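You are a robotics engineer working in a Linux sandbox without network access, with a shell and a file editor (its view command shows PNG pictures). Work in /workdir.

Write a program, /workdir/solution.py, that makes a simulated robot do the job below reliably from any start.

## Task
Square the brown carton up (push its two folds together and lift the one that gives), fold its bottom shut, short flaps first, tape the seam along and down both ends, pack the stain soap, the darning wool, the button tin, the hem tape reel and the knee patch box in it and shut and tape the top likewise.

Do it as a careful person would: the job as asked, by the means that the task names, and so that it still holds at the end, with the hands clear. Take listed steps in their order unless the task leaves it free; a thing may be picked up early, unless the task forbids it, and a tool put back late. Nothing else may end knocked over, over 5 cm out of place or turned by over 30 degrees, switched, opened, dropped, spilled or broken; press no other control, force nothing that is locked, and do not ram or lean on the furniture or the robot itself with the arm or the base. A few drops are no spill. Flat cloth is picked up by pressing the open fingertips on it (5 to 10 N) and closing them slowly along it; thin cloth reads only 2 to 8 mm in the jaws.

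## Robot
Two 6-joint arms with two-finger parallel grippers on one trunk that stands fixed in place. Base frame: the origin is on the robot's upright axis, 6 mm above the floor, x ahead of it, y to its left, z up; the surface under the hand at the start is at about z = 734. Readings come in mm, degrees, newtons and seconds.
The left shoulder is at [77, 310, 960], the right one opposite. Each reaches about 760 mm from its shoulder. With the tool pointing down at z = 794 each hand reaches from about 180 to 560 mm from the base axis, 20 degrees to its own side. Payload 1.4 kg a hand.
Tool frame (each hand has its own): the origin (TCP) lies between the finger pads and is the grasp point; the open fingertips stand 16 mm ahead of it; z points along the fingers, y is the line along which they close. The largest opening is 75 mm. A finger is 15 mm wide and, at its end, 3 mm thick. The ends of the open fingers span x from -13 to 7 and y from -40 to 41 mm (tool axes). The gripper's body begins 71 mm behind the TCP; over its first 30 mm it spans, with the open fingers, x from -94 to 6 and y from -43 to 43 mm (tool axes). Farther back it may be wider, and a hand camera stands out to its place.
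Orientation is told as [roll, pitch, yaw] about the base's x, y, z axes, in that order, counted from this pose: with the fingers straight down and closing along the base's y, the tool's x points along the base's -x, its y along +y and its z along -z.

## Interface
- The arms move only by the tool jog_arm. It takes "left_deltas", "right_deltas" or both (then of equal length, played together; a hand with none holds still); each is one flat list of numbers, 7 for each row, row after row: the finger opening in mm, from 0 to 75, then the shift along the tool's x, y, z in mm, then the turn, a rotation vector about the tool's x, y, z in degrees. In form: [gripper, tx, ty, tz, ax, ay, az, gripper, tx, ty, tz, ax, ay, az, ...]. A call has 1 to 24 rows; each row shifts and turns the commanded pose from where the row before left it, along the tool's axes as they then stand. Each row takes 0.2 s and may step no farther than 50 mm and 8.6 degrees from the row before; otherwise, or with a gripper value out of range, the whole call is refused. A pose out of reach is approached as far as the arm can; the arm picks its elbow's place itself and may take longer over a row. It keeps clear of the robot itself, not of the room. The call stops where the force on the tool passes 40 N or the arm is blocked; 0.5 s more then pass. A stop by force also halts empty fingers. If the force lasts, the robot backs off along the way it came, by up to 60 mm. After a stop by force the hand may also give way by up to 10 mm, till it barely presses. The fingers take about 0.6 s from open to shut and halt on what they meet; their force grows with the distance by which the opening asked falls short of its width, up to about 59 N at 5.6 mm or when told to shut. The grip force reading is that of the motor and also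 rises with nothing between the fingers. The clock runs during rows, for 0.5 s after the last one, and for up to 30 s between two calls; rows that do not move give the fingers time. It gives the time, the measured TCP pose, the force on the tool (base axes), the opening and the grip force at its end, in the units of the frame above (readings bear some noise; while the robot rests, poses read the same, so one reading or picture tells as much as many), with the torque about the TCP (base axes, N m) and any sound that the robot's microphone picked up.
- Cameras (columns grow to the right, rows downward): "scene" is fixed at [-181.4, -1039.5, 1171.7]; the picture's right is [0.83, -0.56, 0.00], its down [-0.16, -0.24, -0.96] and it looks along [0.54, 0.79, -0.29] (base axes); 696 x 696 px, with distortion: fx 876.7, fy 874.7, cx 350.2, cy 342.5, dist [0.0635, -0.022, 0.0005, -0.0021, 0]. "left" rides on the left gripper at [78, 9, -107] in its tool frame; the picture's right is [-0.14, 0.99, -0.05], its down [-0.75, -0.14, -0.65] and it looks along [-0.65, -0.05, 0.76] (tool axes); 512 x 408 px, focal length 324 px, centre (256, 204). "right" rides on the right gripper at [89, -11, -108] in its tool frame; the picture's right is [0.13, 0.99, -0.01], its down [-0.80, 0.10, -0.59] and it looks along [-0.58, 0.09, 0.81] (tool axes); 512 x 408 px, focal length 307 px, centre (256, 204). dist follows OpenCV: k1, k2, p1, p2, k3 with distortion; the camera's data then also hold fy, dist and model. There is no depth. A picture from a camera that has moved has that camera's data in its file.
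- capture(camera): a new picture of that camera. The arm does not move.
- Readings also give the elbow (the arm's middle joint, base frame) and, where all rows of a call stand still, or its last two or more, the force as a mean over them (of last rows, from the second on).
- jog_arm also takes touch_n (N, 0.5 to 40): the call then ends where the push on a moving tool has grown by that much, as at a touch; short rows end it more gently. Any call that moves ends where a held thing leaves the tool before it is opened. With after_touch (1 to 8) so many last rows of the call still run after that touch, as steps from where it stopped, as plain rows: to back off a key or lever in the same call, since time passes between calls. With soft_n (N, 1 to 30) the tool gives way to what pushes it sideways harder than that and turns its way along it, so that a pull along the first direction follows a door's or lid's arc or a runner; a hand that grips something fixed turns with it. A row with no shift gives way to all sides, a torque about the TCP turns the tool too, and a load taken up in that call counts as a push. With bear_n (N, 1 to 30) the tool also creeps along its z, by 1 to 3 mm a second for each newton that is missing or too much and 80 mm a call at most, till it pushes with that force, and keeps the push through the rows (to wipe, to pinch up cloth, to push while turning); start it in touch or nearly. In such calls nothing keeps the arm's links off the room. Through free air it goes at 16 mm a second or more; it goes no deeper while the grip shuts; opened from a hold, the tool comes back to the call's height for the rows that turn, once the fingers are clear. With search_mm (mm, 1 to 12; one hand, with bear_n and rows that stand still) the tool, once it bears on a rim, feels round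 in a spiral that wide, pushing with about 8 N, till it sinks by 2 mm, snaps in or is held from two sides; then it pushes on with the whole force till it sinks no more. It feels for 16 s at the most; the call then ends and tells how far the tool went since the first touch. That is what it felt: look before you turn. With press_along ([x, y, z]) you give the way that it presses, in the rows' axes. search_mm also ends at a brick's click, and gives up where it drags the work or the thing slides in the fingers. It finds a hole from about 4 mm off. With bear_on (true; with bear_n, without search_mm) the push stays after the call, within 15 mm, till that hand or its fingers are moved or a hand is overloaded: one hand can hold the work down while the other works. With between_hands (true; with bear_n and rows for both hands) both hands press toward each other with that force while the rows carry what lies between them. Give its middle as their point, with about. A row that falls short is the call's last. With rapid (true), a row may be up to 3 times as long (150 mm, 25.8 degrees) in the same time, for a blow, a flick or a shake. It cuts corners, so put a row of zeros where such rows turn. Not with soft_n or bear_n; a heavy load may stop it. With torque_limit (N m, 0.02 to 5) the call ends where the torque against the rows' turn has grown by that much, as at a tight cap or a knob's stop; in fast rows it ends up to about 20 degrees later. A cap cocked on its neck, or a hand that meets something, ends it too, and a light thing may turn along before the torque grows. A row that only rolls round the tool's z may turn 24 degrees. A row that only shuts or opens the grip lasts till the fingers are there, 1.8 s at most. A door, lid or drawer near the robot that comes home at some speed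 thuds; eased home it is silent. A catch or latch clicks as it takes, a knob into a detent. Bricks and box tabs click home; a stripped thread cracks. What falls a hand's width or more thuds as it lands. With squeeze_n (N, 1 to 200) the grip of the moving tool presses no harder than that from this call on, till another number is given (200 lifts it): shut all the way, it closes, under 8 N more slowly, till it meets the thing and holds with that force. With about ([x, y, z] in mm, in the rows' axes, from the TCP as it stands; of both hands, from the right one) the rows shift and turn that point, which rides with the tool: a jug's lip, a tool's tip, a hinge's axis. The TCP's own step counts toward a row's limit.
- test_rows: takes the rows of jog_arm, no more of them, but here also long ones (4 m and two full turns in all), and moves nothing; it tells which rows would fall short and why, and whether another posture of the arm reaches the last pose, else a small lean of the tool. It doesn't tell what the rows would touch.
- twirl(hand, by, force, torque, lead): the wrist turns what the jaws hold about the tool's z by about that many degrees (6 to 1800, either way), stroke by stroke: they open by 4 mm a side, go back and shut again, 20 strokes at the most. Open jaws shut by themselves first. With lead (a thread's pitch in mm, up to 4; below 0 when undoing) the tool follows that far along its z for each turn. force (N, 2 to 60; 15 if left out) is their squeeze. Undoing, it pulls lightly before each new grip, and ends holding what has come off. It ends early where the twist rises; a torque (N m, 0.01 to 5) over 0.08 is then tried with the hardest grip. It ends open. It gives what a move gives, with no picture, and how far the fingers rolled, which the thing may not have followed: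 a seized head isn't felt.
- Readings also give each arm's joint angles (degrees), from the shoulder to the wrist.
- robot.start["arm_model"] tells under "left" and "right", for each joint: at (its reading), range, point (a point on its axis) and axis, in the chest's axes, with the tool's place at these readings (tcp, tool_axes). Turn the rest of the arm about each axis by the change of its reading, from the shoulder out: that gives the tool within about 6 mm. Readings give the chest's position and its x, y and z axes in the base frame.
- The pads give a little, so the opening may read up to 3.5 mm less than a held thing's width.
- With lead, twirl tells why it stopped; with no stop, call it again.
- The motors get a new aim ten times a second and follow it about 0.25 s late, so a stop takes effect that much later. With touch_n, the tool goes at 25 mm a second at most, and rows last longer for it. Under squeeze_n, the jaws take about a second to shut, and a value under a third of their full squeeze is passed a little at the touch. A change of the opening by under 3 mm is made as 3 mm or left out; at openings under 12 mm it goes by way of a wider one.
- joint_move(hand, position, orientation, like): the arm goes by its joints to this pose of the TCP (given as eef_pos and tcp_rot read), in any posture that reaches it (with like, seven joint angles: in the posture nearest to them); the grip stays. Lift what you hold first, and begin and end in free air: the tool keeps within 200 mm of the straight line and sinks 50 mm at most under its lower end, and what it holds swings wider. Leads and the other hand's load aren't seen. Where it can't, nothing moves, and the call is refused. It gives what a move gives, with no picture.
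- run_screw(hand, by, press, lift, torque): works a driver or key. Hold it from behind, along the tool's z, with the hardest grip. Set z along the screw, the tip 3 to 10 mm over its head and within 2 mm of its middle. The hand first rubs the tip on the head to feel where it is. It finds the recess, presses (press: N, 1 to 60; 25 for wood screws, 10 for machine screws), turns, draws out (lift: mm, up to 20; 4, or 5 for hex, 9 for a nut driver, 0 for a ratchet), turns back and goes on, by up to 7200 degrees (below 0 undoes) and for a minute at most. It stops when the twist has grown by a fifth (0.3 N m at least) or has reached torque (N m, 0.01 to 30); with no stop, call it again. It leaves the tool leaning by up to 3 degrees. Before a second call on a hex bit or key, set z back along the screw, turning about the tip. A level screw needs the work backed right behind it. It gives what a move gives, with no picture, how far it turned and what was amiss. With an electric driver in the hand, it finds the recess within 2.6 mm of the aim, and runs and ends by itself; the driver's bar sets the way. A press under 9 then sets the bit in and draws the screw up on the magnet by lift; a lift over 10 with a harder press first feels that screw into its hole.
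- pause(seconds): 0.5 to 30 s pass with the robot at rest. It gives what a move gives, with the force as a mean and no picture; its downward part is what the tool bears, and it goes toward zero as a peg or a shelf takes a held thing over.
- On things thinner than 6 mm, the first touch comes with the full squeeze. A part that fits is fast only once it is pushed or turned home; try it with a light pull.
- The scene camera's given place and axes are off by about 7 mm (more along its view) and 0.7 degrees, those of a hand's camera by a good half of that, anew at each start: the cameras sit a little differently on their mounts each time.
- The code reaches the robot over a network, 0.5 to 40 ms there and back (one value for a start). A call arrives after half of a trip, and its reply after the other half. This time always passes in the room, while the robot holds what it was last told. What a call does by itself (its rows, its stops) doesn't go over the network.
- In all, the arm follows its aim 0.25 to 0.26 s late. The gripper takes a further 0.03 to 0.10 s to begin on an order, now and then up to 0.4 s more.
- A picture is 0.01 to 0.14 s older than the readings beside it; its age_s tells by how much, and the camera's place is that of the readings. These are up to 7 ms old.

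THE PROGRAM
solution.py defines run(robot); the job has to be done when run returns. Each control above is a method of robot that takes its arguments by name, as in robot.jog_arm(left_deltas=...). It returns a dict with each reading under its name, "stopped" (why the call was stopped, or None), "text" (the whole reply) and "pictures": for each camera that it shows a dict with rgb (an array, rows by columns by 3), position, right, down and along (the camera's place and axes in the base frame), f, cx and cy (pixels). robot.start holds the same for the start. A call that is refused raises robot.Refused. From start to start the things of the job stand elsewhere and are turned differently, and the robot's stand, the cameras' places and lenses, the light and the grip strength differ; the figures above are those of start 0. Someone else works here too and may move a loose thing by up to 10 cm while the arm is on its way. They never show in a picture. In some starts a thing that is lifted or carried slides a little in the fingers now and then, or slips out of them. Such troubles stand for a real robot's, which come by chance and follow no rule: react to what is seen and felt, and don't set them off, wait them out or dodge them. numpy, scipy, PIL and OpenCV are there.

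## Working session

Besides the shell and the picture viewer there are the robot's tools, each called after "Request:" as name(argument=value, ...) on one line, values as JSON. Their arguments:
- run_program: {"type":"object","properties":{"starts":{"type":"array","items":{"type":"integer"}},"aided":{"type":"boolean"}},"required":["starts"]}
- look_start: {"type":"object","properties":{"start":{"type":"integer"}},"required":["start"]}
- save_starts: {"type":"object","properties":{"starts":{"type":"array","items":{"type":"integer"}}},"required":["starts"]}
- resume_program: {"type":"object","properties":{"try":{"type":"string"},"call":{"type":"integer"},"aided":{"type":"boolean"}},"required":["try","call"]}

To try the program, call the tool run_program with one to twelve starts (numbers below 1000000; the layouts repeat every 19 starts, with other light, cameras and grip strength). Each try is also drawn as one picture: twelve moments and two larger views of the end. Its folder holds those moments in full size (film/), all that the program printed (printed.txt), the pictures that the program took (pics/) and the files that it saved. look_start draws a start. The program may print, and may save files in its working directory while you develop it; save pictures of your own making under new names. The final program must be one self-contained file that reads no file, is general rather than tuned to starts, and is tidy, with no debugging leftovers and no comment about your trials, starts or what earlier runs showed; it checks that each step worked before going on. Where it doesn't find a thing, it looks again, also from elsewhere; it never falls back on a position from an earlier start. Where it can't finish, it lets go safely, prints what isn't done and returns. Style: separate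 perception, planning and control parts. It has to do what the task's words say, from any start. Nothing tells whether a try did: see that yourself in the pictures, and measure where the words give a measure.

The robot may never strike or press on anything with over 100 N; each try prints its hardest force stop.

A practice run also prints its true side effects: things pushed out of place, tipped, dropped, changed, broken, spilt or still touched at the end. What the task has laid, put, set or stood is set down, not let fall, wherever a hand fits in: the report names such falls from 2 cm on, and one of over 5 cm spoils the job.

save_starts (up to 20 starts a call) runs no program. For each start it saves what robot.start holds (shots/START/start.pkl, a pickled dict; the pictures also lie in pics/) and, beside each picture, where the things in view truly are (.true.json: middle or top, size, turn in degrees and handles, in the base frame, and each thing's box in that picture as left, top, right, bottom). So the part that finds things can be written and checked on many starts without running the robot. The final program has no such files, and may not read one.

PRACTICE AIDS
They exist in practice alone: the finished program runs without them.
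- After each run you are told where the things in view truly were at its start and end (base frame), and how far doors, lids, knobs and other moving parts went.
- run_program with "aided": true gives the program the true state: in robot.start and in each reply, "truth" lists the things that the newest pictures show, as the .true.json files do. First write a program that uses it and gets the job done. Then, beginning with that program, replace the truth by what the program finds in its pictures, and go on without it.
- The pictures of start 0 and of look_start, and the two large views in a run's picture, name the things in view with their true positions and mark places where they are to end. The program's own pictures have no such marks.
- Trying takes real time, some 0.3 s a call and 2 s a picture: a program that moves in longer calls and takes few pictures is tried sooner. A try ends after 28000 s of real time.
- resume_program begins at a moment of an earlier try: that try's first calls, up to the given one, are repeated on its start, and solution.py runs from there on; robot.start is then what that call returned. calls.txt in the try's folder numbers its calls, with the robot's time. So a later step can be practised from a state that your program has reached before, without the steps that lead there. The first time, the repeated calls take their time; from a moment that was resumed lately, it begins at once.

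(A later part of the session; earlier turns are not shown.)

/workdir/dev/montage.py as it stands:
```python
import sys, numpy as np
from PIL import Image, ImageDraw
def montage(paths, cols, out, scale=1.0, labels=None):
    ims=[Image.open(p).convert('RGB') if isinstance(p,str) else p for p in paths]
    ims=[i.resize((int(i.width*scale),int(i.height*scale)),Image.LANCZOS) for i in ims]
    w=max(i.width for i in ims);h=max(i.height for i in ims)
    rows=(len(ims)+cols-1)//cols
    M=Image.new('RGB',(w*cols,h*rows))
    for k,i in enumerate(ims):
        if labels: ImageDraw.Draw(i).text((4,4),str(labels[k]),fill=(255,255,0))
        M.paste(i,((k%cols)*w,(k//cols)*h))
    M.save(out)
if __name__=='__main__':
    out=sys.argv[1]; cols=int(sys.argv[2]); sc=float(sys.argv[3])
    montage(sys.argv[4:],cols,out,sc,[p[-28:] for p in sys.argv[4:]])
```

View /workdir/view/a.png

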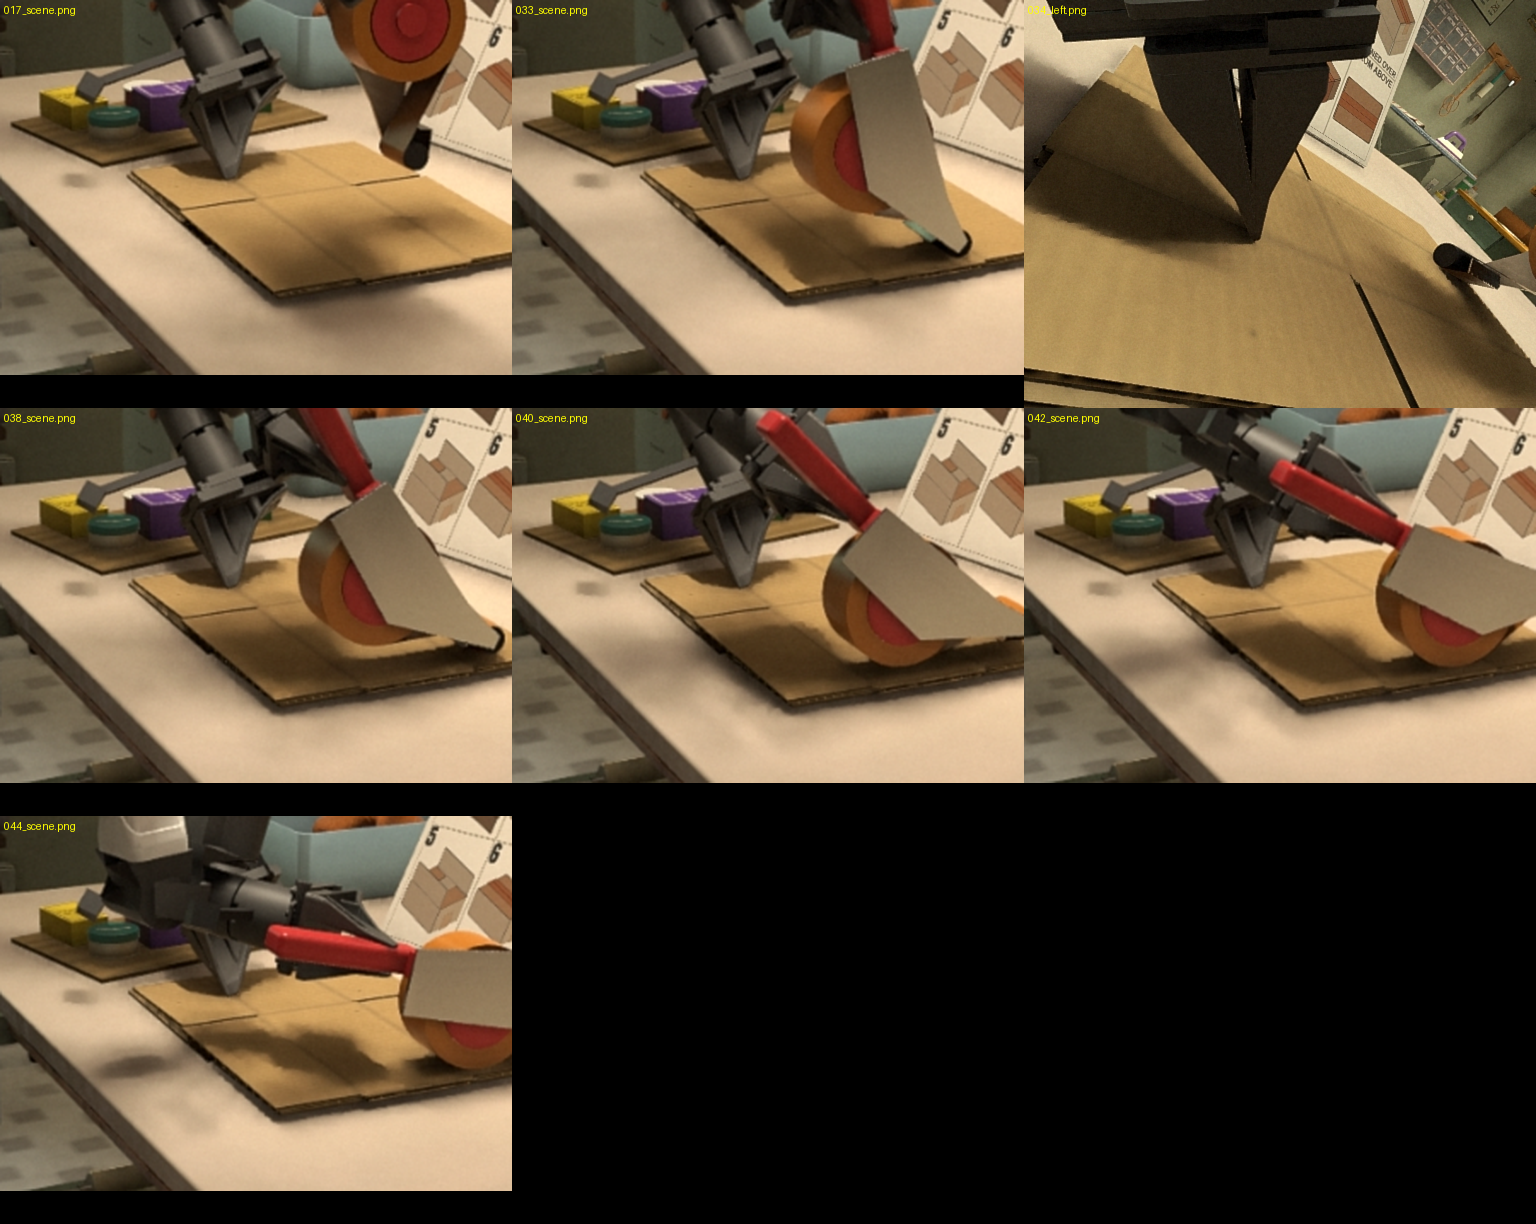

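```bash
cd /workdir && ls && ls dev && cat dev/bot.py && cat dev/kin.py
```

```text
dev
pics
runs
shots
solution.py
start0
view
__pycache__
bot.py
cam.py
e1.py
e2.py
e3.py
e4.py
e5.py
e6.py
kin.py
last
montage.py
pics.py
states
use
import numpy as np, pickle, time, json, os, sys
from kin import *
np.set_printoptions(precision=1,suppress=True,linewidth=200)
HANDS=('left','right')
Z=V(0,0,1)
KP=V(80,80,80,10,10,10)
FR=V(.25,1.15,1.0,1.15,.7,.8)
def tip(p,R,g=None,off=(0,0,16)): return (np.asarray(p,float)-R@V(*off),R,g)
def lean(h,p,z,x,g=None,m=8,off=(0,0,16)):
    R0_=tool(z,x);rad=unit((np.asarray(p,float)-BASE[h])*V(1,1,0));ax=unit(np.cross(R0_[:,2],rad))
    for a in range(0,90):
        t=tip(p,rv2m(ax*a)@R0_,g,off)
        if margin(h,*t[:2])>=m: return t
    raise ValueError(('unreachable',h,p,ik(h,*tip(p,R0_,g,off)[:2])))
class Bot:
    def __init__(s,robot,name=None):
        s.robot=robot; s.r=dict(robot.start); s.log=[]; s.n=0; s.dry=type(robot).__name__=='Dry'
        s.f=sys.stdout if s.dry else open('log.txt','w')
        s.vars={'f':{h:np.zeros(6) for h in HANDS}}
        key='/workdir/dev/states/%s.pkl'%name
        if s.r['time']>0 and os.path.exists(key):
            s.cmd,s.aim,s.ff,s.g,s.n,s.vars,_=pickle.load(open(key,'rb'))
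            if not s.dry: s.P('resumed',s.r['time'],_['time'],V(*s.r['right_eef_pos'])-_['right_eef_pos'])
        else:
            s.cmd={h:s.pose(h) for h in HANDS}; s.aim=dict(s.cmd); s.ff={h:np.zeros(6) for h in HANDS}
            s.g={h:75. for h in HANDS}
    def key(s): return '%.1f_%s_%s'%(s.r['time'],s.r['left_eef_pos'][0],s.r['right_eef_pos'][1])
    def mark(s,name):
        s.call('pause',seconds=0.5)
        if s.dry: return
        os.makedirs('/workdir/dev/states',exist_ok=True)
        st=(s.cmd,s.aim,s.ff,s.g,s.n,s.vars,{k:v for k,v in s.r.items() if k!='pictures'})
        for k in(name,): pickle.dump(st,open('/workdir/dev/states/%s.pkl'%k,'wb'))
        s.P('MARK',name,os.path.basename(os.getcwd()),s.n)
    def P(s,*a): print(*a,file=s.f,flush=True)
    def pose(s,h): return V(*s.r[h+'_eef_pos']),RR(s.r[h+'_tcp_rot'])
    def tip(s,h): p,R=s.pose(h); return p+16*R[:,2]
    def q(s,h): return canon(h,s.r[h+'_joint angles'])
    def F(s,h): return V(*s.r[h+'_wrist_force'])
    def call(s,name,**k):
        r=getattr(s.robot,name)(**k); s.n+=1
        s.r.update(r)
        e={a:b for a,b in r.items() if a!='pictures'}
        e['pictures']={c:{a:b for a,b in p.items() if a!='rgb'} for c,p in r['pictures'].items()}
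        s.log.append((name,k,e))
        known=('time','left_','right_','chest','left joints allow','right joints allow','taken')
        ex=[l for l in r['text'].split('\n') if l and not l.startswith(known)]
        if ex: s.P('  #',s.n,ex)
        return r
    def save(s):
        if not s.dry: pickle.dump(dict(log=s.log),open('log.pkl','wb'))
    def cap(s,*cs):
        for c in cs: p=s.call('capture',camera=c)['pictures'].get(c)
        return p
    def T(s): return {t['name'].replace('brown carton ',''):t for t in s.r.get('truth',[])}
    def resync(s,h):
        q=s.q(h);J=jac(h,q);J[:3]/=1000
        tau=J.T@np.r_[s.F(h),s.r[h+'_moment']]
        s.cmd[h]=fk(h,q-np.degrees(tau/KP)); s.aim[h]=s.cmd[h]; s.ff[h]=np.zeros(6)
    def play(s,paths,**kw):
        """paths: hand -> list of (p,R,g)"""
        n=max(len(v) for v in paths.values())
        for i in range(0,n,24):
            a={}
            for h,v in paths.items():
                p,R=s.cmd[h];rows=[];q0=ik(h,*s.aim[h])[0]
                for k in range(i,min(n,i+24)):
                    p1,R1,g,*f=v[min(k,len(v)-1)]
                    if f: s.vars['f'][h]=np.r_[f[0],np.zeros(6-len(f[0]))]
                    s.aim[h]=(p1,R1);q1,m=ik(h,p1,R1)
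                    if margin(h,p1,R1)<2: raise ValueError(('margin',h,k,n,p1,q1,m))
                    s.ff[h]=np.clip(s.ff[h]+(q1-q0)*3,-FR,FR);q0=q1
                    J=jac(h,q1,p1+R1@s.vars.get('pt'+h,V(0,0,16)));J[:3]/=1000;qc=q1+s.ff[h]+np.degrees(J.T@s.vars['f'][h]/KP)
                    if 'load'+h in s.vars:
                        c,w=s.vars['load'+h];w0=s.vars.get('w'+h,0);s.vars['w'+h]=w=w0+np.clip(w-w0,-1,1)
                        qc+=np.degrees(jac(h,q1,p1+R1@c)[2]/1000*w/KP)
                    p1,R1=fk(h,qc)
                    if min((qc-LO).min(),(HI-qc).min(),qc[2]+68)<0: raise ValueError(('cmd margin',h,k,qc))
                    if g is not None: s.g[h]=g
                    rows+=[s.g[h],*(R.T@(p1-p)),*m2rv(R.T@R1)];p,R=p1,R1
                s.cmd[h]=(p,R);a[h+'_deltas']=[float(x) for x in rows]
            if s.dry: s.robot.aim=s.aim
            r=s.call('jog_arm',**a,**kw)
            s.log[-1][2]['cmd']=dict(s.cmd);s.log[-1][2]['aim']=dict(s.aim)
            if r['stopped'] or 'out of reach' in r['text']:
                for h in paths: s.resync(h)
                break
        return r
    def go(s,step=30,rot=4.5,n=1,kw={},hold=0,joint=False,fl=None,fr=None,**tg):
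        T={}
        for h,t in tg.items():
            t=list(t)+[None]*(3-len(t))
            p0,Ra=s.aim[h];p=p0 if t[0] is None else np.asarray(t[0],float);R=Ra if t[1] is None else t[1]
            rv=m2rv(Ra.T@R);T[h]=(p0,Ra,p,rv,t[2])
            n=int(max(n,np.ceil(np.linalg.norm(p-p0)/step),np.ceil(np.linalg.norm(rv)/rot)))
        paths={h:[(p0+(p-p0)*min(k,n)/n,Ra@rv2m(rv*min(k,n)/n),g) for k in range(1,n+1+hold)] for h,(p0,Ra,p,rv,g) in T.items()}
        if joint:
            for h,(p0,Ra,p,rv,g) in T.items():
                qa=ik(h,p0,Ra)[0];qb=ik(h,*paths[h][-1][:2])[0]
                paths[h]=[(*fk(h,qa+(qb-qa)*min(k,n)/n),g) for k in range(1,n+1+hold)]
        for h,f in(('left',fl),('right',fr)):
            if f is not None:
                f=np.r_[f,np.zeros(6-len(f))];f0=s.vars['f'][h]
                paths[h]=[(*e,f0+(f-f0)*min(k+1,n)/n) for k,e in enumerate(paths[h])]
        return s.play(paths,**kw)
    def show(s,tag,*hs):
        o=[]
        for h in hs or HANDS:
            p,R=s.pose(h);pc,Rc=s.aim[h]
            I=lambda v:np.round(v).astype(int)
            o+=[h[0].upper(),'tip',I(s.tip(h))]+(['q',I(s.q(h))] if s.dry else ['dp',I(p-pc),'dr',I(m2rv(R@Rc.T)),'F',I(s.F(h)),'op',s.r[h+'_opening']])
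        s.P(s.n,tag,*o)
    def ang(s,tag=''):
        if s.dry: return
        T=s.T()
        g=lambda n: '%.0f'%T[n]['now'] if n in T else '?'
        s.P(s.n,tag,'t%.0f'%s.r['time'],'W',*[g(n+' wall') for n in('right','left')],'| botLRFB',*[g(n+' bottom flap') for n in('left','right','front','back')],'| top',*[g(n+' top flap') for n in('left','right','front','back')],'|',*[(v) for k,v in T.get('brown carton',T.get('inside',{})).items() if k in('centre','top','yaw','tilt')])
class Dry:
    dry=True
    def __init__(s,what):
        if str(what).isdigit():
            s.start=pickle.load(open(f'/workdir/shots/{what}/start.pkl','rb'));T={}
            for c in ['scene','left','right']:
                for t in json.load(open(f'/workdir/shots/{what}/pics/000_{c}.true.json'))['things']: T.setdefault(t['name'],t)
            s.start['truth']=list(T.values())
        else: s.start=pickle.load(open(f'/workdir/dev/states/{what}.pkl','rb'))[-1]
        s.aim={}
    def reply(s,**k):
        r=dict(text='',stopped=None,pictures={})
        for h,(p,R) in s.aim.items():
            a=ik(h,p,R)[0];g=1 if h=='right' else -1
            r[h+'_eef_pos']=list(p);r[h+'_tcp_rot']=list(rpy_of(R));r[h+'_joint angles']=[g*a[0],a[1],0,a[2]+90,a[3],90-g*a[4],g*a[5]]
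            d=np.reshape(k.get(h+'_deltas',np.zeros(7)),(-1,7))
            assert np.linalg.norm(d[:,1:4],axis=1).max()<50 and np.linalg.norm(d[:,4:],axis=1).max()<8.6,d
        return r
    jog_arm=pause=capture=reply
if __name__=='__main__':
    import importlib; getattr(importlib.import_module(sys.argv[1]),(sys.argv[3:] or ['run'])[0])(Dry(sys.argv[2]))
import numpy as np
from scipy.spatial.transform import Rotation as Rot
R0=np.diag([-1.,1,-1])
def RR(rpy): return Rot.from_euler('xyz',rpy,degrees=True).as_matrix()@R0
def rpy_of(R): return Rot.from_matrix(R@R0).as_euler('xyz',degrees=True)
def rx(a):
    c,s=np.cos(np.radians(a)),np.sin(np.radians(a)); return np.array([[1,0,0],[0,c,-s],[0,s,c]])
def ry(a):
    c,s=np.cos(np.radians(a)),np.sin(np.radians(a)); return np.array([[c,0,s],[0,1,0],[-s,0,c]])
def rz(a):
    c,s=np.cos(np.radians(a)),np.sin(np.radians(a)); return np.array([[c,-s,0],[s,c,0],[0,0,1]])
def rv2m(v): return Rot.from_rotvec(v,degrees=True).as_matrix()
def m2rv(R): return Rot.from_matrix(R).as_rotvec(degrees=True)
def unit(v): v=np.asarray(v,float); return v/np.linalg.norm(v)
def V(*a): return np.array(a,float)
TZ=np.array([[0,0,1.],[0,1,0],[-1,0,0]])
BASE={'left':V(60,300,960),'right':V(60,-300,960)}
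def canon(h,q):
    s=1 if h=='right' else -1
    return V(s*q[0],q[1],q[3]-90,q[4],-s*(q[5]-90),s*q[6])
LO=V(-140,-88,-88,-88,-88,-118);HI=V(140,118,85,88,88,118)
def fk(h,a,full=False):
    p=BASE[h].copy();R=rz(a[0]);P=[p];A=[R[:,2]]
    p=p+R@V(20,0,0);P.append(p);A.append(R[:,1]);R=R@ry(a[1])
    p=p+R@V(0,0,264);P.append(p);A.append(R[:,1]);R=R@ry(a[2])
    p=p+R@V(245,0,60);P.append(p);A.append(R[:,1]);R=R@ry(a[3])
    p=p+R@V(74,0,0);P.append(p);A.append(R[:,2]);R=R@rz(a[4])
    P.append(p);A.append(R[:,0]);R=R@rx(a[5])
    p=p+R@V(166.3,0,-44)
    if full: return p,R@TZ,np.array(P),np.array(A)
    return p,R@TZ
def jac(h,a,pt=None):
    p,R,P,A=fk(h,a,True)
    if pt is not None: p=pt
    return np.r_[np.cross(A,p-P).T,A.T]
L2=264.;L3=np.hypot(245,60);B3=np.degrees(np.arctan2(60,245))
def ik(h,p,R):
    """returns joint angles and the reach margin (mm)"""
    W=p-R@V(44,0,166.3)-BASE[h]
    a1=np.degrees(np.arctan2(W[1],W[0]))
    M=rz(-a1)@R@TZ.T
    z=M[:,0]
    a5=np.degrees(np.arcsin(np.clip(z[1],-1,1)))
    pit=np.degrees(np.arctan2(-z[2],z[0]))
    N=rz(-a5)@ry(-pit)@M
    a6=np.degrees(np.arctan2(N[2,1],N[1,1]))
    r=np.hypot(W[0],W[1])-20-74*np.cos(np.radians(pit));zz=W[2]+74*np.sin(np.radians(pit))
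    d=np.hypot(r,zz);m=L2+L3-d;d=min(d,L2+L3-1e-6)
    al=np.degrees(np.arccos(np.clip((L2*L2+d*d-L3*L3)/(2*L2*d),-1,1)))
    ga=np.degrees(np.arccos(np.clip((L2*L2+L3*L3-d*d)/(2*L2*L3),-1,1)))
    a2=90-np.degrees(np.arctan2(zz,r))-al
    a3=90+B3-ga
    return V(a1,a2,a3,pit-a2-a3,a5,a6),m
def margin(h,p,R):
    a,m=ik(h,p,R)
    return min(m/2,(a-LO).min(),(HI-a).min())
def tool(z,x):
    """tool axes with z along z and x as near x as can be"""
    z=unit(z);x=unit(np.asarray(x,float)-z*np.dot(x,z));return np.c_[x,np.cross(z,x),z]
```

```bash
cd /workdir && cat dev/e6.py; cat dev/e7.py 2>/dev/null; cat dev/use; cat dev/pics.py; cat dev/cam.py; ls runs 2>/dev/null || ls -d */
```

```text
from bot import *
X=V(1,0,0);Y=V(0,1,0)
cs=lambda a:(np.cos(np.radians(a)),np.sin(np.radians(a)))
ROLLER=V(141.5,-50.5,0)
def grasp(t,x=-55,z=-5): return V(x,-17.2,z),tool(V(cs(t)[1],0,-cs(t)[0]),-X)
def gunpose(roller,d,beta,gr):
    xg=-Z*cs(beta)[0]-d*cs(beta)[1]; yg=-d*cs(beta)[0]+Z*cs(beta)[1]; G=np.c_[xg,yg,np.cross(xg,yg)]
    return (roller+G@(gr[0]-ROLLER),G@gr[1],None)
def run(robot):
    b=Bot(robot)
    c=V(508,-522,777);G=rz(-21);gr=grasp(45)
    p=c+G@gr[0];R=G@gr[1]
    def gun(tag):
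        b.show(tag,'right'); t=b.T().get('red tape gun')
        if t: b.P('     ',t['centre'],t['yaw'],t['tilt'],t['handles'],'in tool',b.pose('right')[1].T@(t['centre']-b.pose('right')[0]),b.pose('right')[1].T@(t['handles'][0]-b.pose('right')[0]),b.r['right_moment'])
    b.go(right=(p+90*Z,R,60),left=lean('left',V(470,-120,850),V(.4,-.8,-1),-X,0),joint=True);
    b.go(right=(p,R,60),left=lean('left',V(470,-120,758),V(.4,-.8,-1),-X,0),step=10,hold=2,fl=-8*Z); b.cap('right'); gun('at')
    b.go(right=(p,R,0),hold=3); gun('shut'); b.cap('right')
    b.go(right=(p+100*Z,R,0),step=10,hold=3); gun('up'); b.cap('right','scene')
    d=-X
    b.go(right=gunpose(V(570,-270,860),d,35,gr),joint=True,hold=3,rot=3); gun('over'); b.cap('right','scene')
    b.mark('gunover')
    b.save()
def roll(robot):
    b=Bot(robot,'gunover');gr=grasp(45);d=X;o=V(465,-360,0)
    rt=gr[1].T@(ROLLER-gr[0])
    b.vars['loadright']=(gr[1].T@(V(15,-5,-3)-gr[0]),5.0); b.vars['ptright']=rt
    b.cap('scene')
    def gun(tag):
        p,R=b.pose('right');pa,Ra=b.aim['right'];q=b.q('right');J=jac('right',q,p+R@rt);J[:3]/=1000
        b.P(b.n,tag,'roller',p+R@rt,'d',p+R@rt-pa-Ra@rt,'dq',q-ik('right',pa,Ra)[0],'F',b.F('right'),b.T()['inside']['top'])
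    b.go(right=gunpose(o+880*Z,d,-10,gr),joint=True,rot=3)
    b.go(right=gunpose(o+800*Z,d,-10,gr),step=8,hold=3); gun('over')
    b.go(right=gunpose(o+772*Z,d,-10,gr),step=4,hold=3); gun('touch')
    b.go(right=(None,),n=4,fr=-4*Z); gun('press')
    for x in range(20,90,20):
        b.go(right=gunpose(o+x*d+772*Z,d,-10,gr),step=4,hold=1); gun(x)
    b.cap('scene','left')
    b.mark('rolled')
    b.go(right=(None,),n=4,fr=0*Z)
    for be,z in((-30,790),(-45,800),(-60,815),(-75,830)):
        b.go(right=gunpose(o+(x+(z-772)*2.5)*d+z*Z,d,be,gr),step=8,hold=1); gun((be,z)); b.cap('scene')
    b.save()
#!/bin/bash
printf "import sys; sys.path.insert(0,'/workdir/dev')\nfrom $1 import ${2:-run} as run\n" > /workdir/solution.py
import sys,glob,os,subprocess
sys.path.insert(0,'/workdir/dev')
from montage import *
import argparse
ap=argparse.ArgumentParser();ap.add_argument('-r',default=None);ap.add_argument('-c',type=int,default=3);ap.add_argument('-w',type=int,default=512);ap.add_argument('-k',default='');ap.add_argument('-b',default=None);ap.add_argument('-s',default=':');ap.add_argument('-o',default='a')
a=ap.parse_args()
d=glob.glob('/workdir/runs/%s_*'%a.r)[0] if a.r else subprocess.getoutput('/workdir/dev/last')
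fs=sorted(glob.glob(d+'/pics/*.png'),key=lambda f:int(os.path.basename(f).split('_')[0]))
fs=[f for f in fs if '/000_' not in f and a.k in os.path.basename(f)]
fs=eval('fs[%s]'%a.s) if ':' in a.s else [fs[i] for i in eval('[%s]'%a.s)]
ims=[]
for f in fs:
    i=Image.open(f)
    if 'scene' in f:
        if a.b: i=i.crop(eval(a.b))
    else: i=i.rotate(180)
    ims.append(i.resize((a.w,int(a.w*i.height/i.width)),Image.LANCZOS))
montage(ims,a.c,'/workdir/view/%s.png'%a.o,1,[os.path.basename(f) for f in fs])
import numpy as np, cv2, json
from PIL import Image
from kin import *
def load(f):
    c={k:(np.array(v) if isinstance(v,list) else v) for k,v in json.load(open(f[:-4]+'.json')).items()}
    c['rgb']=np.array(Image.open(f).convert('RGB')); return c
def proj(c,P):
    Q=(np.asarray(P,float)-c['position'])@np.c_[c['right'],c['down'],c['along']]
    x,y=Q[...,0]/Q[...,2],Q[...,1]/Q[...,2]
    if 'dist' in c:
        k1,k2,p1,p2,k3=c['dist'];r=x*x+y*y;d=1+k1*r+k2*r*r+k3*r**3
        x,y=x*d+2*p1*x*y+p2*(r+2*x*x),y*d+p1*(r+2*y*y)+2*p2*x*y
    return np.stack([x*c['f']+c['cx'],y*c.get('fy',c['f'])+c['cy']],-1)
def ortho(c,o,ex,ey,xr,yr,s=3):
    X,Y=np.meshgrid(np.arange(xr[0],xr[1],1/s),np.arange(yr[1],yr[0],-1/s))
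    uv=proj(c,o+X[...,None]*ex+Y[...,None]*ey).astype(np.float32)-.5
    im=cv2.remap(c['rgb'],uv[...,0],uv[...,1],cv2.INTER_CUBIC)
    for x in range(xr[0],xr[1],20):
        for y in range(yr[0],yr[1],20): cv2.circle(im,(int((x-xr[0])*s),int((yr[1]-y)*s)),1,(0,255,255),-1)
        cv2.putText(im,str(x),(int((x-xr[0])*s)-8,12),0,.38,(255,255,0))
    for y in range(yr[0],yr[1],20): cv2.putText(im,str(y),(0,int((yr[1]-y)*s)+4),0,.38,(255,255,0))
    return im
002_start0
003_start0
004_start7
005_start7
006_start7
007_start7
008_start7
009_start7
010_start7
011_start7
012_start7
```

View /workdir/start0/pics/000_scene.png

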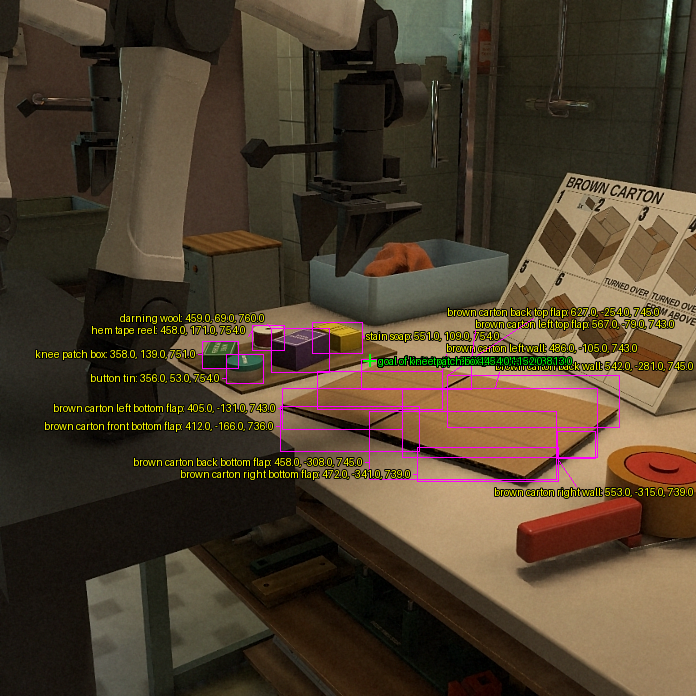

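```bash
cd /workdir && cat dev/e4.py; echo ------; cat dev/e5.py; echo -----; cat dev/e3.py; cat shots/7/pics/000_scene.true.json | head -c 5000; ls runs/008_start7 runs/012_start7
```

```text
from bot import *
cs=lambda a:(np.cos(np.radians(a)),np.sin(np.radians(a)))
def run(robot):
    b=Bot(robot,'open'); X=V(1,0,0);Y=V(0,1,0)
    b.cap('scene')
    # left presses on top near the left wall
    RL=tool(V(.5,-.6,-1),-X)
    R=tool(V(1.2,0,-1),-X);H=V(409,-220,902)
    arc=lambda a:tip(H+50*V(-cs(a)[0],0,-cs(a)[1])+3*V(-cs(a)[1],0,cs(a)[0]),R)
    b.go(right=tip(H+V(-50,0,50),R),joint=True); b.go(right=arc(-20))
    def sweep(a0,a1):
        n=int(abs(a1-a0)/5);b.play({'right':[arc(a) for a in np.linspace(a0,a1,n+1)[1:]]}); b.ang(a1)
    for a in(30,60,90):
        sweep(-20,a); b.show('', 'right'); sweep(a,-20)
    b.cap('scene')
    b.go(left=lean('left',V(465,-105,960),RL[:,2],-X),joint=True)
    b.go(left=lean('left',V(465,-105,903),RL[:,2],-X),step=8,fl=-5*Z); b.show('press'); b.ang()
    for a in(90,110):
        sweep(-20,a); b.show('', 'right'); b.cap('scene'); sweep(a,-20)
    sweep(-20,90); b.call('pause',seconds=15); b.ang(); sweep(90,-20)
    b.call('pause',seconds=10); b.ang()
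    b.save()
------
from bot import *
def run(robot):
    b=Bot(robot,'open'); X=V(1,0,0);Y=V(0,1,0)
    c=V(508,-522,777);G=rz(-21)
    for p,z,x in [((-110,0,130),-Z-.1*G[:,0],-G[:,0]),((-20,0,110),-Z,-G[:,0]),((130,-30,70),-Z,-G[:,0])]:
        b.go(right=lean('right',c+G@V(*p),z,x,75,m=5),joint=True,hold=2); b.cap('right'); b.show('','right')
    b.go(right=lean('right',c+G@V(130,-10,75),-Z+.9*G[:,0],-G[:,1],75,m=5),joint=True,hold=2); b.cap('right'); b.show('','right')
    b.go(right=lean('right',c+G@V(130,-50,75),-Z+.9*G[:,0],G[:,1],75,m=5),joint=True,hold=2,n=36); b.cap('right'); b.show('','right')
    b.P(b.T().get('red tape gun'))
    b.save()
-----
from bot import *
def run(robot):
    b=Bot(robot,'gave'); c,u,v=[b.vars[k] for k in 'cuv']
    for h in HANDS: b.aim[h]=b.cmd[h]; b.vars['f'][h]=np.zeros(6); b.ff[h]*=0
    L=lambda p: lean('left',p,u*.7-Z+.4*v,-v,0); R=lambda p: lean('right',p,-u*.7-Z+.4*v,-v,0)
    pl,Rl=b.pose('left');pr,Rr=b.pose('right')
    b.go(left=(pl+10*u,Rl),right=(pr-10*u,Rr),step=8); b.ang()
    b.go(left=(pl+0*u-55*Z,Rl),step=8); b.ang()
    for k in range(1,7):
        b.go(right=R(pr+k*15*u+16*Rr[:,2]),left=(pl-8*k*u-55*Z,Rl),step=8); b.ang(k)
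    for k in range(3):
        b.call('pause',seconds=3+5*k); b.ang()
    b.go(left=([350,200,900],RR([0,0,0])),right=([330,-330,950],RR([0,0,0])),joint=True)
    b.cap('right','scene'); b.ang()
    for n,t in b.T().items():
        if 'wall' in n or 'bottom' in n: b.P(t)
    b.mark('open')
    b.save()
{"time_s": 0.0, "things": [{"name": "brown carton", "centre": [497.0, -123.0, 749.0], "size": [220.0, 101.0, 4.0], "yaw": -88.0, "tilt": 0, "foot_top_z": [748.0, 751.0]}, {"name": "stain soap", "centre": [374.0, 167.0, 768.0], "size": [45.0, 75.0, 28.0], "yaw": 13.0, "tilt": 0, "foot_top_z": [754.0, 782.0], "box": [173, 360, 213, 387]}, {"name": "brown carton inside", "top": [452.0, -125.0, 826.0], "size": [208.0, 138.0], "yaw": -88.0}, {"name": "darning wool", "centre": [472.0, 114.0, 774.0], "size": [50.0, 80.0, 40.0], "yaw": 96.0, "tilt": 0, "foot_top_z": [754.0, 794.0], "box": [227, 356, 278, 388]}, {"name": "button tin", "centre": [396.0, 86.0, 767.0], "size": [54.0, 54.0, 27.0], "yaw": 166.0, "tilt": 0, "foot_top_z": [754.0, 781.0], "box": [201, 372, 232, 394]}, {"name": "hem tape reel", "centre": [459.0, 180.0, 768.0], "size": [50.0, 48.0, 28.0], "yaw": -138.0, "tilt": 0, "foot_top_z": [754.0, 782.0], "box": [222, 357, 246, 373]}, {"name": "knee patch box", "centre": [573.0, 154.0, 765.0], "size": [70.0, 45.0, 22.0], "yaw": 73.0, "tilt": 0, "foot_top_z": [754.0, 776.0], "box": [284, 356, 309, 377]}, {"name": "brown carton left bottom flap", "centre": [411.0, -91.0, 756.0], "handles": [[382.0, -116.0, 757.0]], "moves": "turns", "axis": [0.03, -1.0, 0.03], "pivot": [449.0, -90.0, 756.0], "now": 0.0, "shut_open": [90.0, 0.0], "box": [220, 403, 293, 432]}, {"name": "brown carton front bottom flap", "centre": [408.0, -126.0, 749.0], "handles": [[377.0, -91.0, 749.0]], "moves":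 "turns", "axis": [-0.03, 1.0, 0.0], "pivot": [446.0, -125.0, 749.0], "now": 0.0, "shut_open": [90.0, 0.0], "box": [217, 410, 268, 452]}, {"name": "brown carton left wall", "centre": [495.0, -88.0, 756.0], "moves": "turns", "axis": [-1.0, -0.03, 0.0], "pivot": [498.0, -163.0, 757.0], "now": 2.0, "shut_open": [90.0, 0.0], "box": [262, 396, 347, 425]}, {"name": "brown carton back bottom flap", "centre": [413.0, -276.0, 759.0], "handles": [[384.0, -312.0, 759.0]], "moves": "turns", "axis": [0.03, -1.0, 0.0], "pivot": [451.0, -275.0, 759.0], "now": 0.0, "shut_open": [90.0, 0.0], "box": [248, 426, 352, 481]}, {"name": "brown carton right bottom flap", "centre": [418.0, -311.0, 752.0], "handles": [[387.0, -288.0, 751.0]], "moves": "turns", "axis": [-0.03, 1.0, -0.03], "pivot": [456.0, -310.0, 752.0], "now": -0.0, "shut_open": [90.0, 0.0], "box": [267, 451, 354, 483]}, {"name": "brown carton back wall", "centre": [502.0, -273.0, 759.0], "moves": "turns", "axis": [-1.0, -0.03, 0.0], "pivot": [505.0, -383.0, 757.0], "now": 178.0, "shut_open": [90.0, 0.0], "box": [291, 417, 418, 473]}, {"name": "brown carton left top flap", "centre": [580.0, -85.0, 756.0], "handles": [[610.0, -84.0, 756.0]], "moves": "turns", "axis": [-0.03, 1.0, -0.03], "pivot": [542.0, -86.0, 756.0], "now": 0.0, "shut_open": [90.0, 0.0], "box": [313, 391, 388, 417]}, {"name": "brown carton front top flap", "centre": [585.0, -120.0, 749.0], "handles": [[615.0, -119.0, 749.0]], "moves": "turns", "axis": [0.03, -1.0, 0.0], "pivot": [547.0, -121.0, 749.0], "now": 0.0, "shut_open": [90.0, 0.0]}, {"name": "brown carton right wall", "centre": [503.0, -308.0, 752.0], "moves": "turns", "axis": [-1.0, -0.03, 0.0], "pivot": [500.0, -233.0, 751.0], "now": 2.0, "shut_open": [90.0, 0.0], "box": [353, 463, 415, 475]}]}runs/008_start7:
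calls.txt
film
film.png
log.pkl
log.txt
pics
printed.txt
solution.py

runs/012_start7:
calls.txt
film
film.png
log.pkl
log.txt
pics
printed.txt
solution.py
```

```bash
cd /workdir && cat runs/012_start7/log.txt && ls runs/012_start7/pics && python3 dev/pics.py -r 012 -b 180,200,560,520 -c 3 -w 500 -s 0:6
```

```text
resumed 21.6 21.6 [-0.2 -0.1  0. ]
18 over roller [ 465.8 -362.6  803. ] d [ 0.8 -2.6  3. ] dq [-0.1 -0.3  0.   0.  -0.5 -0.1] F [ 0.9  0.  -1.4] [460.0, -139.0, 826.0]
19 touch roller [ 470.3 -365.3  780.2] d [ 5.3 -5.3  8.2] dq [-0.  -0.3 -0.6  0.2 -1.3 -0.1] F [ 0.1  0.8 -0.3] [460.0, -139.0, 826.0]
20 press roller [ 469.1 -365.6  779. ] d [ 4.1 -5.6  7. ] dq [-0.  -0.2 -0.4  0.1 -1.4 -0.1] F [0.9 0.4 4.1] [460.0, -139.0, 826.0]
21 20 roller [ 489.3 -364.5  779.2] d [ 4.3 -4.5  7.2] dq [ 0.2 -0.5  0.  -0.2 -1.5  0.4] F [-6.1 -1.5  0.4] [460.0, -139.0, 826.0]
22 40 roller [ 506.4 -365.2  779.1] d [ 1.4 -5.2  7.1] dq [ 0.2 -0.9  0.5 -0.1 -1.4  0. ] F [-6.3 -2.1 -0.8] [460.0, -139.0, 826.0]
23 60 roller [ 526.8 -363.9  779.2] d [ 1.8 -3.9  7.2] dq [ 0.3 -0.7  0.5 -0.1 -1.4  0. ] F [-6.  -2.6 -0.9] [460.0, -139.0, 826.0]
24 80 roller [ 545.4 -363.5  779.3] d [ 0.4 -3.5  7.3] dq [ 0.4 -1.   0.9 -0.2 -1.4  0.2] F [-6.3 -2.1 -0.1] [460.0, -139.0, 826.0]
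MARK rolled 012_start7 27
29 (-30, 790) roller [ 589.8 -362.8  787.1] d [-0.2 -2.8 -2.9] dq [-0.1  0.8 -0.5  0.4 -0.3  0.5] F [ 6.9  2.  -5.2] [460.0, -139.0, 826.0]
31 (-45, 800) roller [ 612.1 -362.5  795.2] d [-2.9 -2.5 -4.8] dq [ 0.   0.6 -0.1  0.6 -0.3  0.3] F [ 5.3  2.3 -5.6] [461.0, -139.0, 826.0]
33 (-60, 815) roller [ 652.5 -360.7  817.9] d [ 0.  -0.7  2.9] dq [-0.  -0.4 -0.   0.4 -0.2 -0.1] F [ 1.3  0.5 -0.3] [461.0, -139.0, 826.0]
35 (-75, 830) roller [ 691.  -362.   848.1] d [ 1.  -2.  18.1] dq [ 0.3 -1.  -0.1 -0.8 -1.3  0.2] F [-4.5  0.7  1. ] [461.0, -139.0, 826.0]
017_scene.json
017_scene.png
033_scene.json
033_scene.png
034_left.json
034_left.png
038_scene.json
038_scene.png
040_scene.json
040_scene.png
042_scene.json
042_scene.png
044_scene.json
044_scene.png
```

View /workdir/view/a.png

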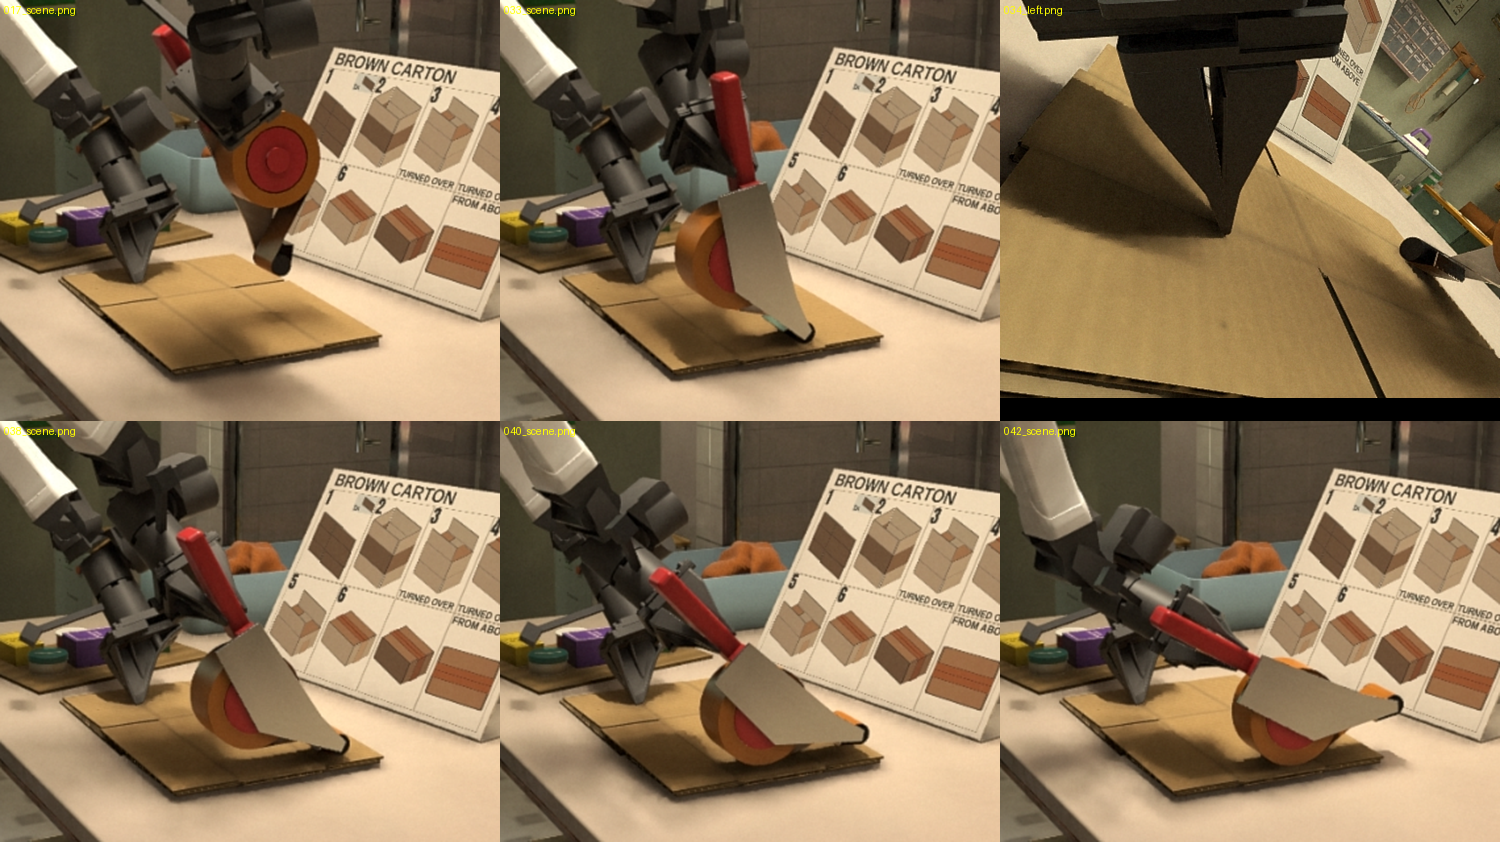

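```bash
cd /workdir && ls runs/010_start7/pics && python3 dev/pics.py -r 010 -c 2 -w 760 -s 1:5
```

```text
046_right.json
046_right.png
048_right.json
048_right.png
051_right.json
051_right.png
053_right.json
053_right.png
057_right.json
057_right.png
```

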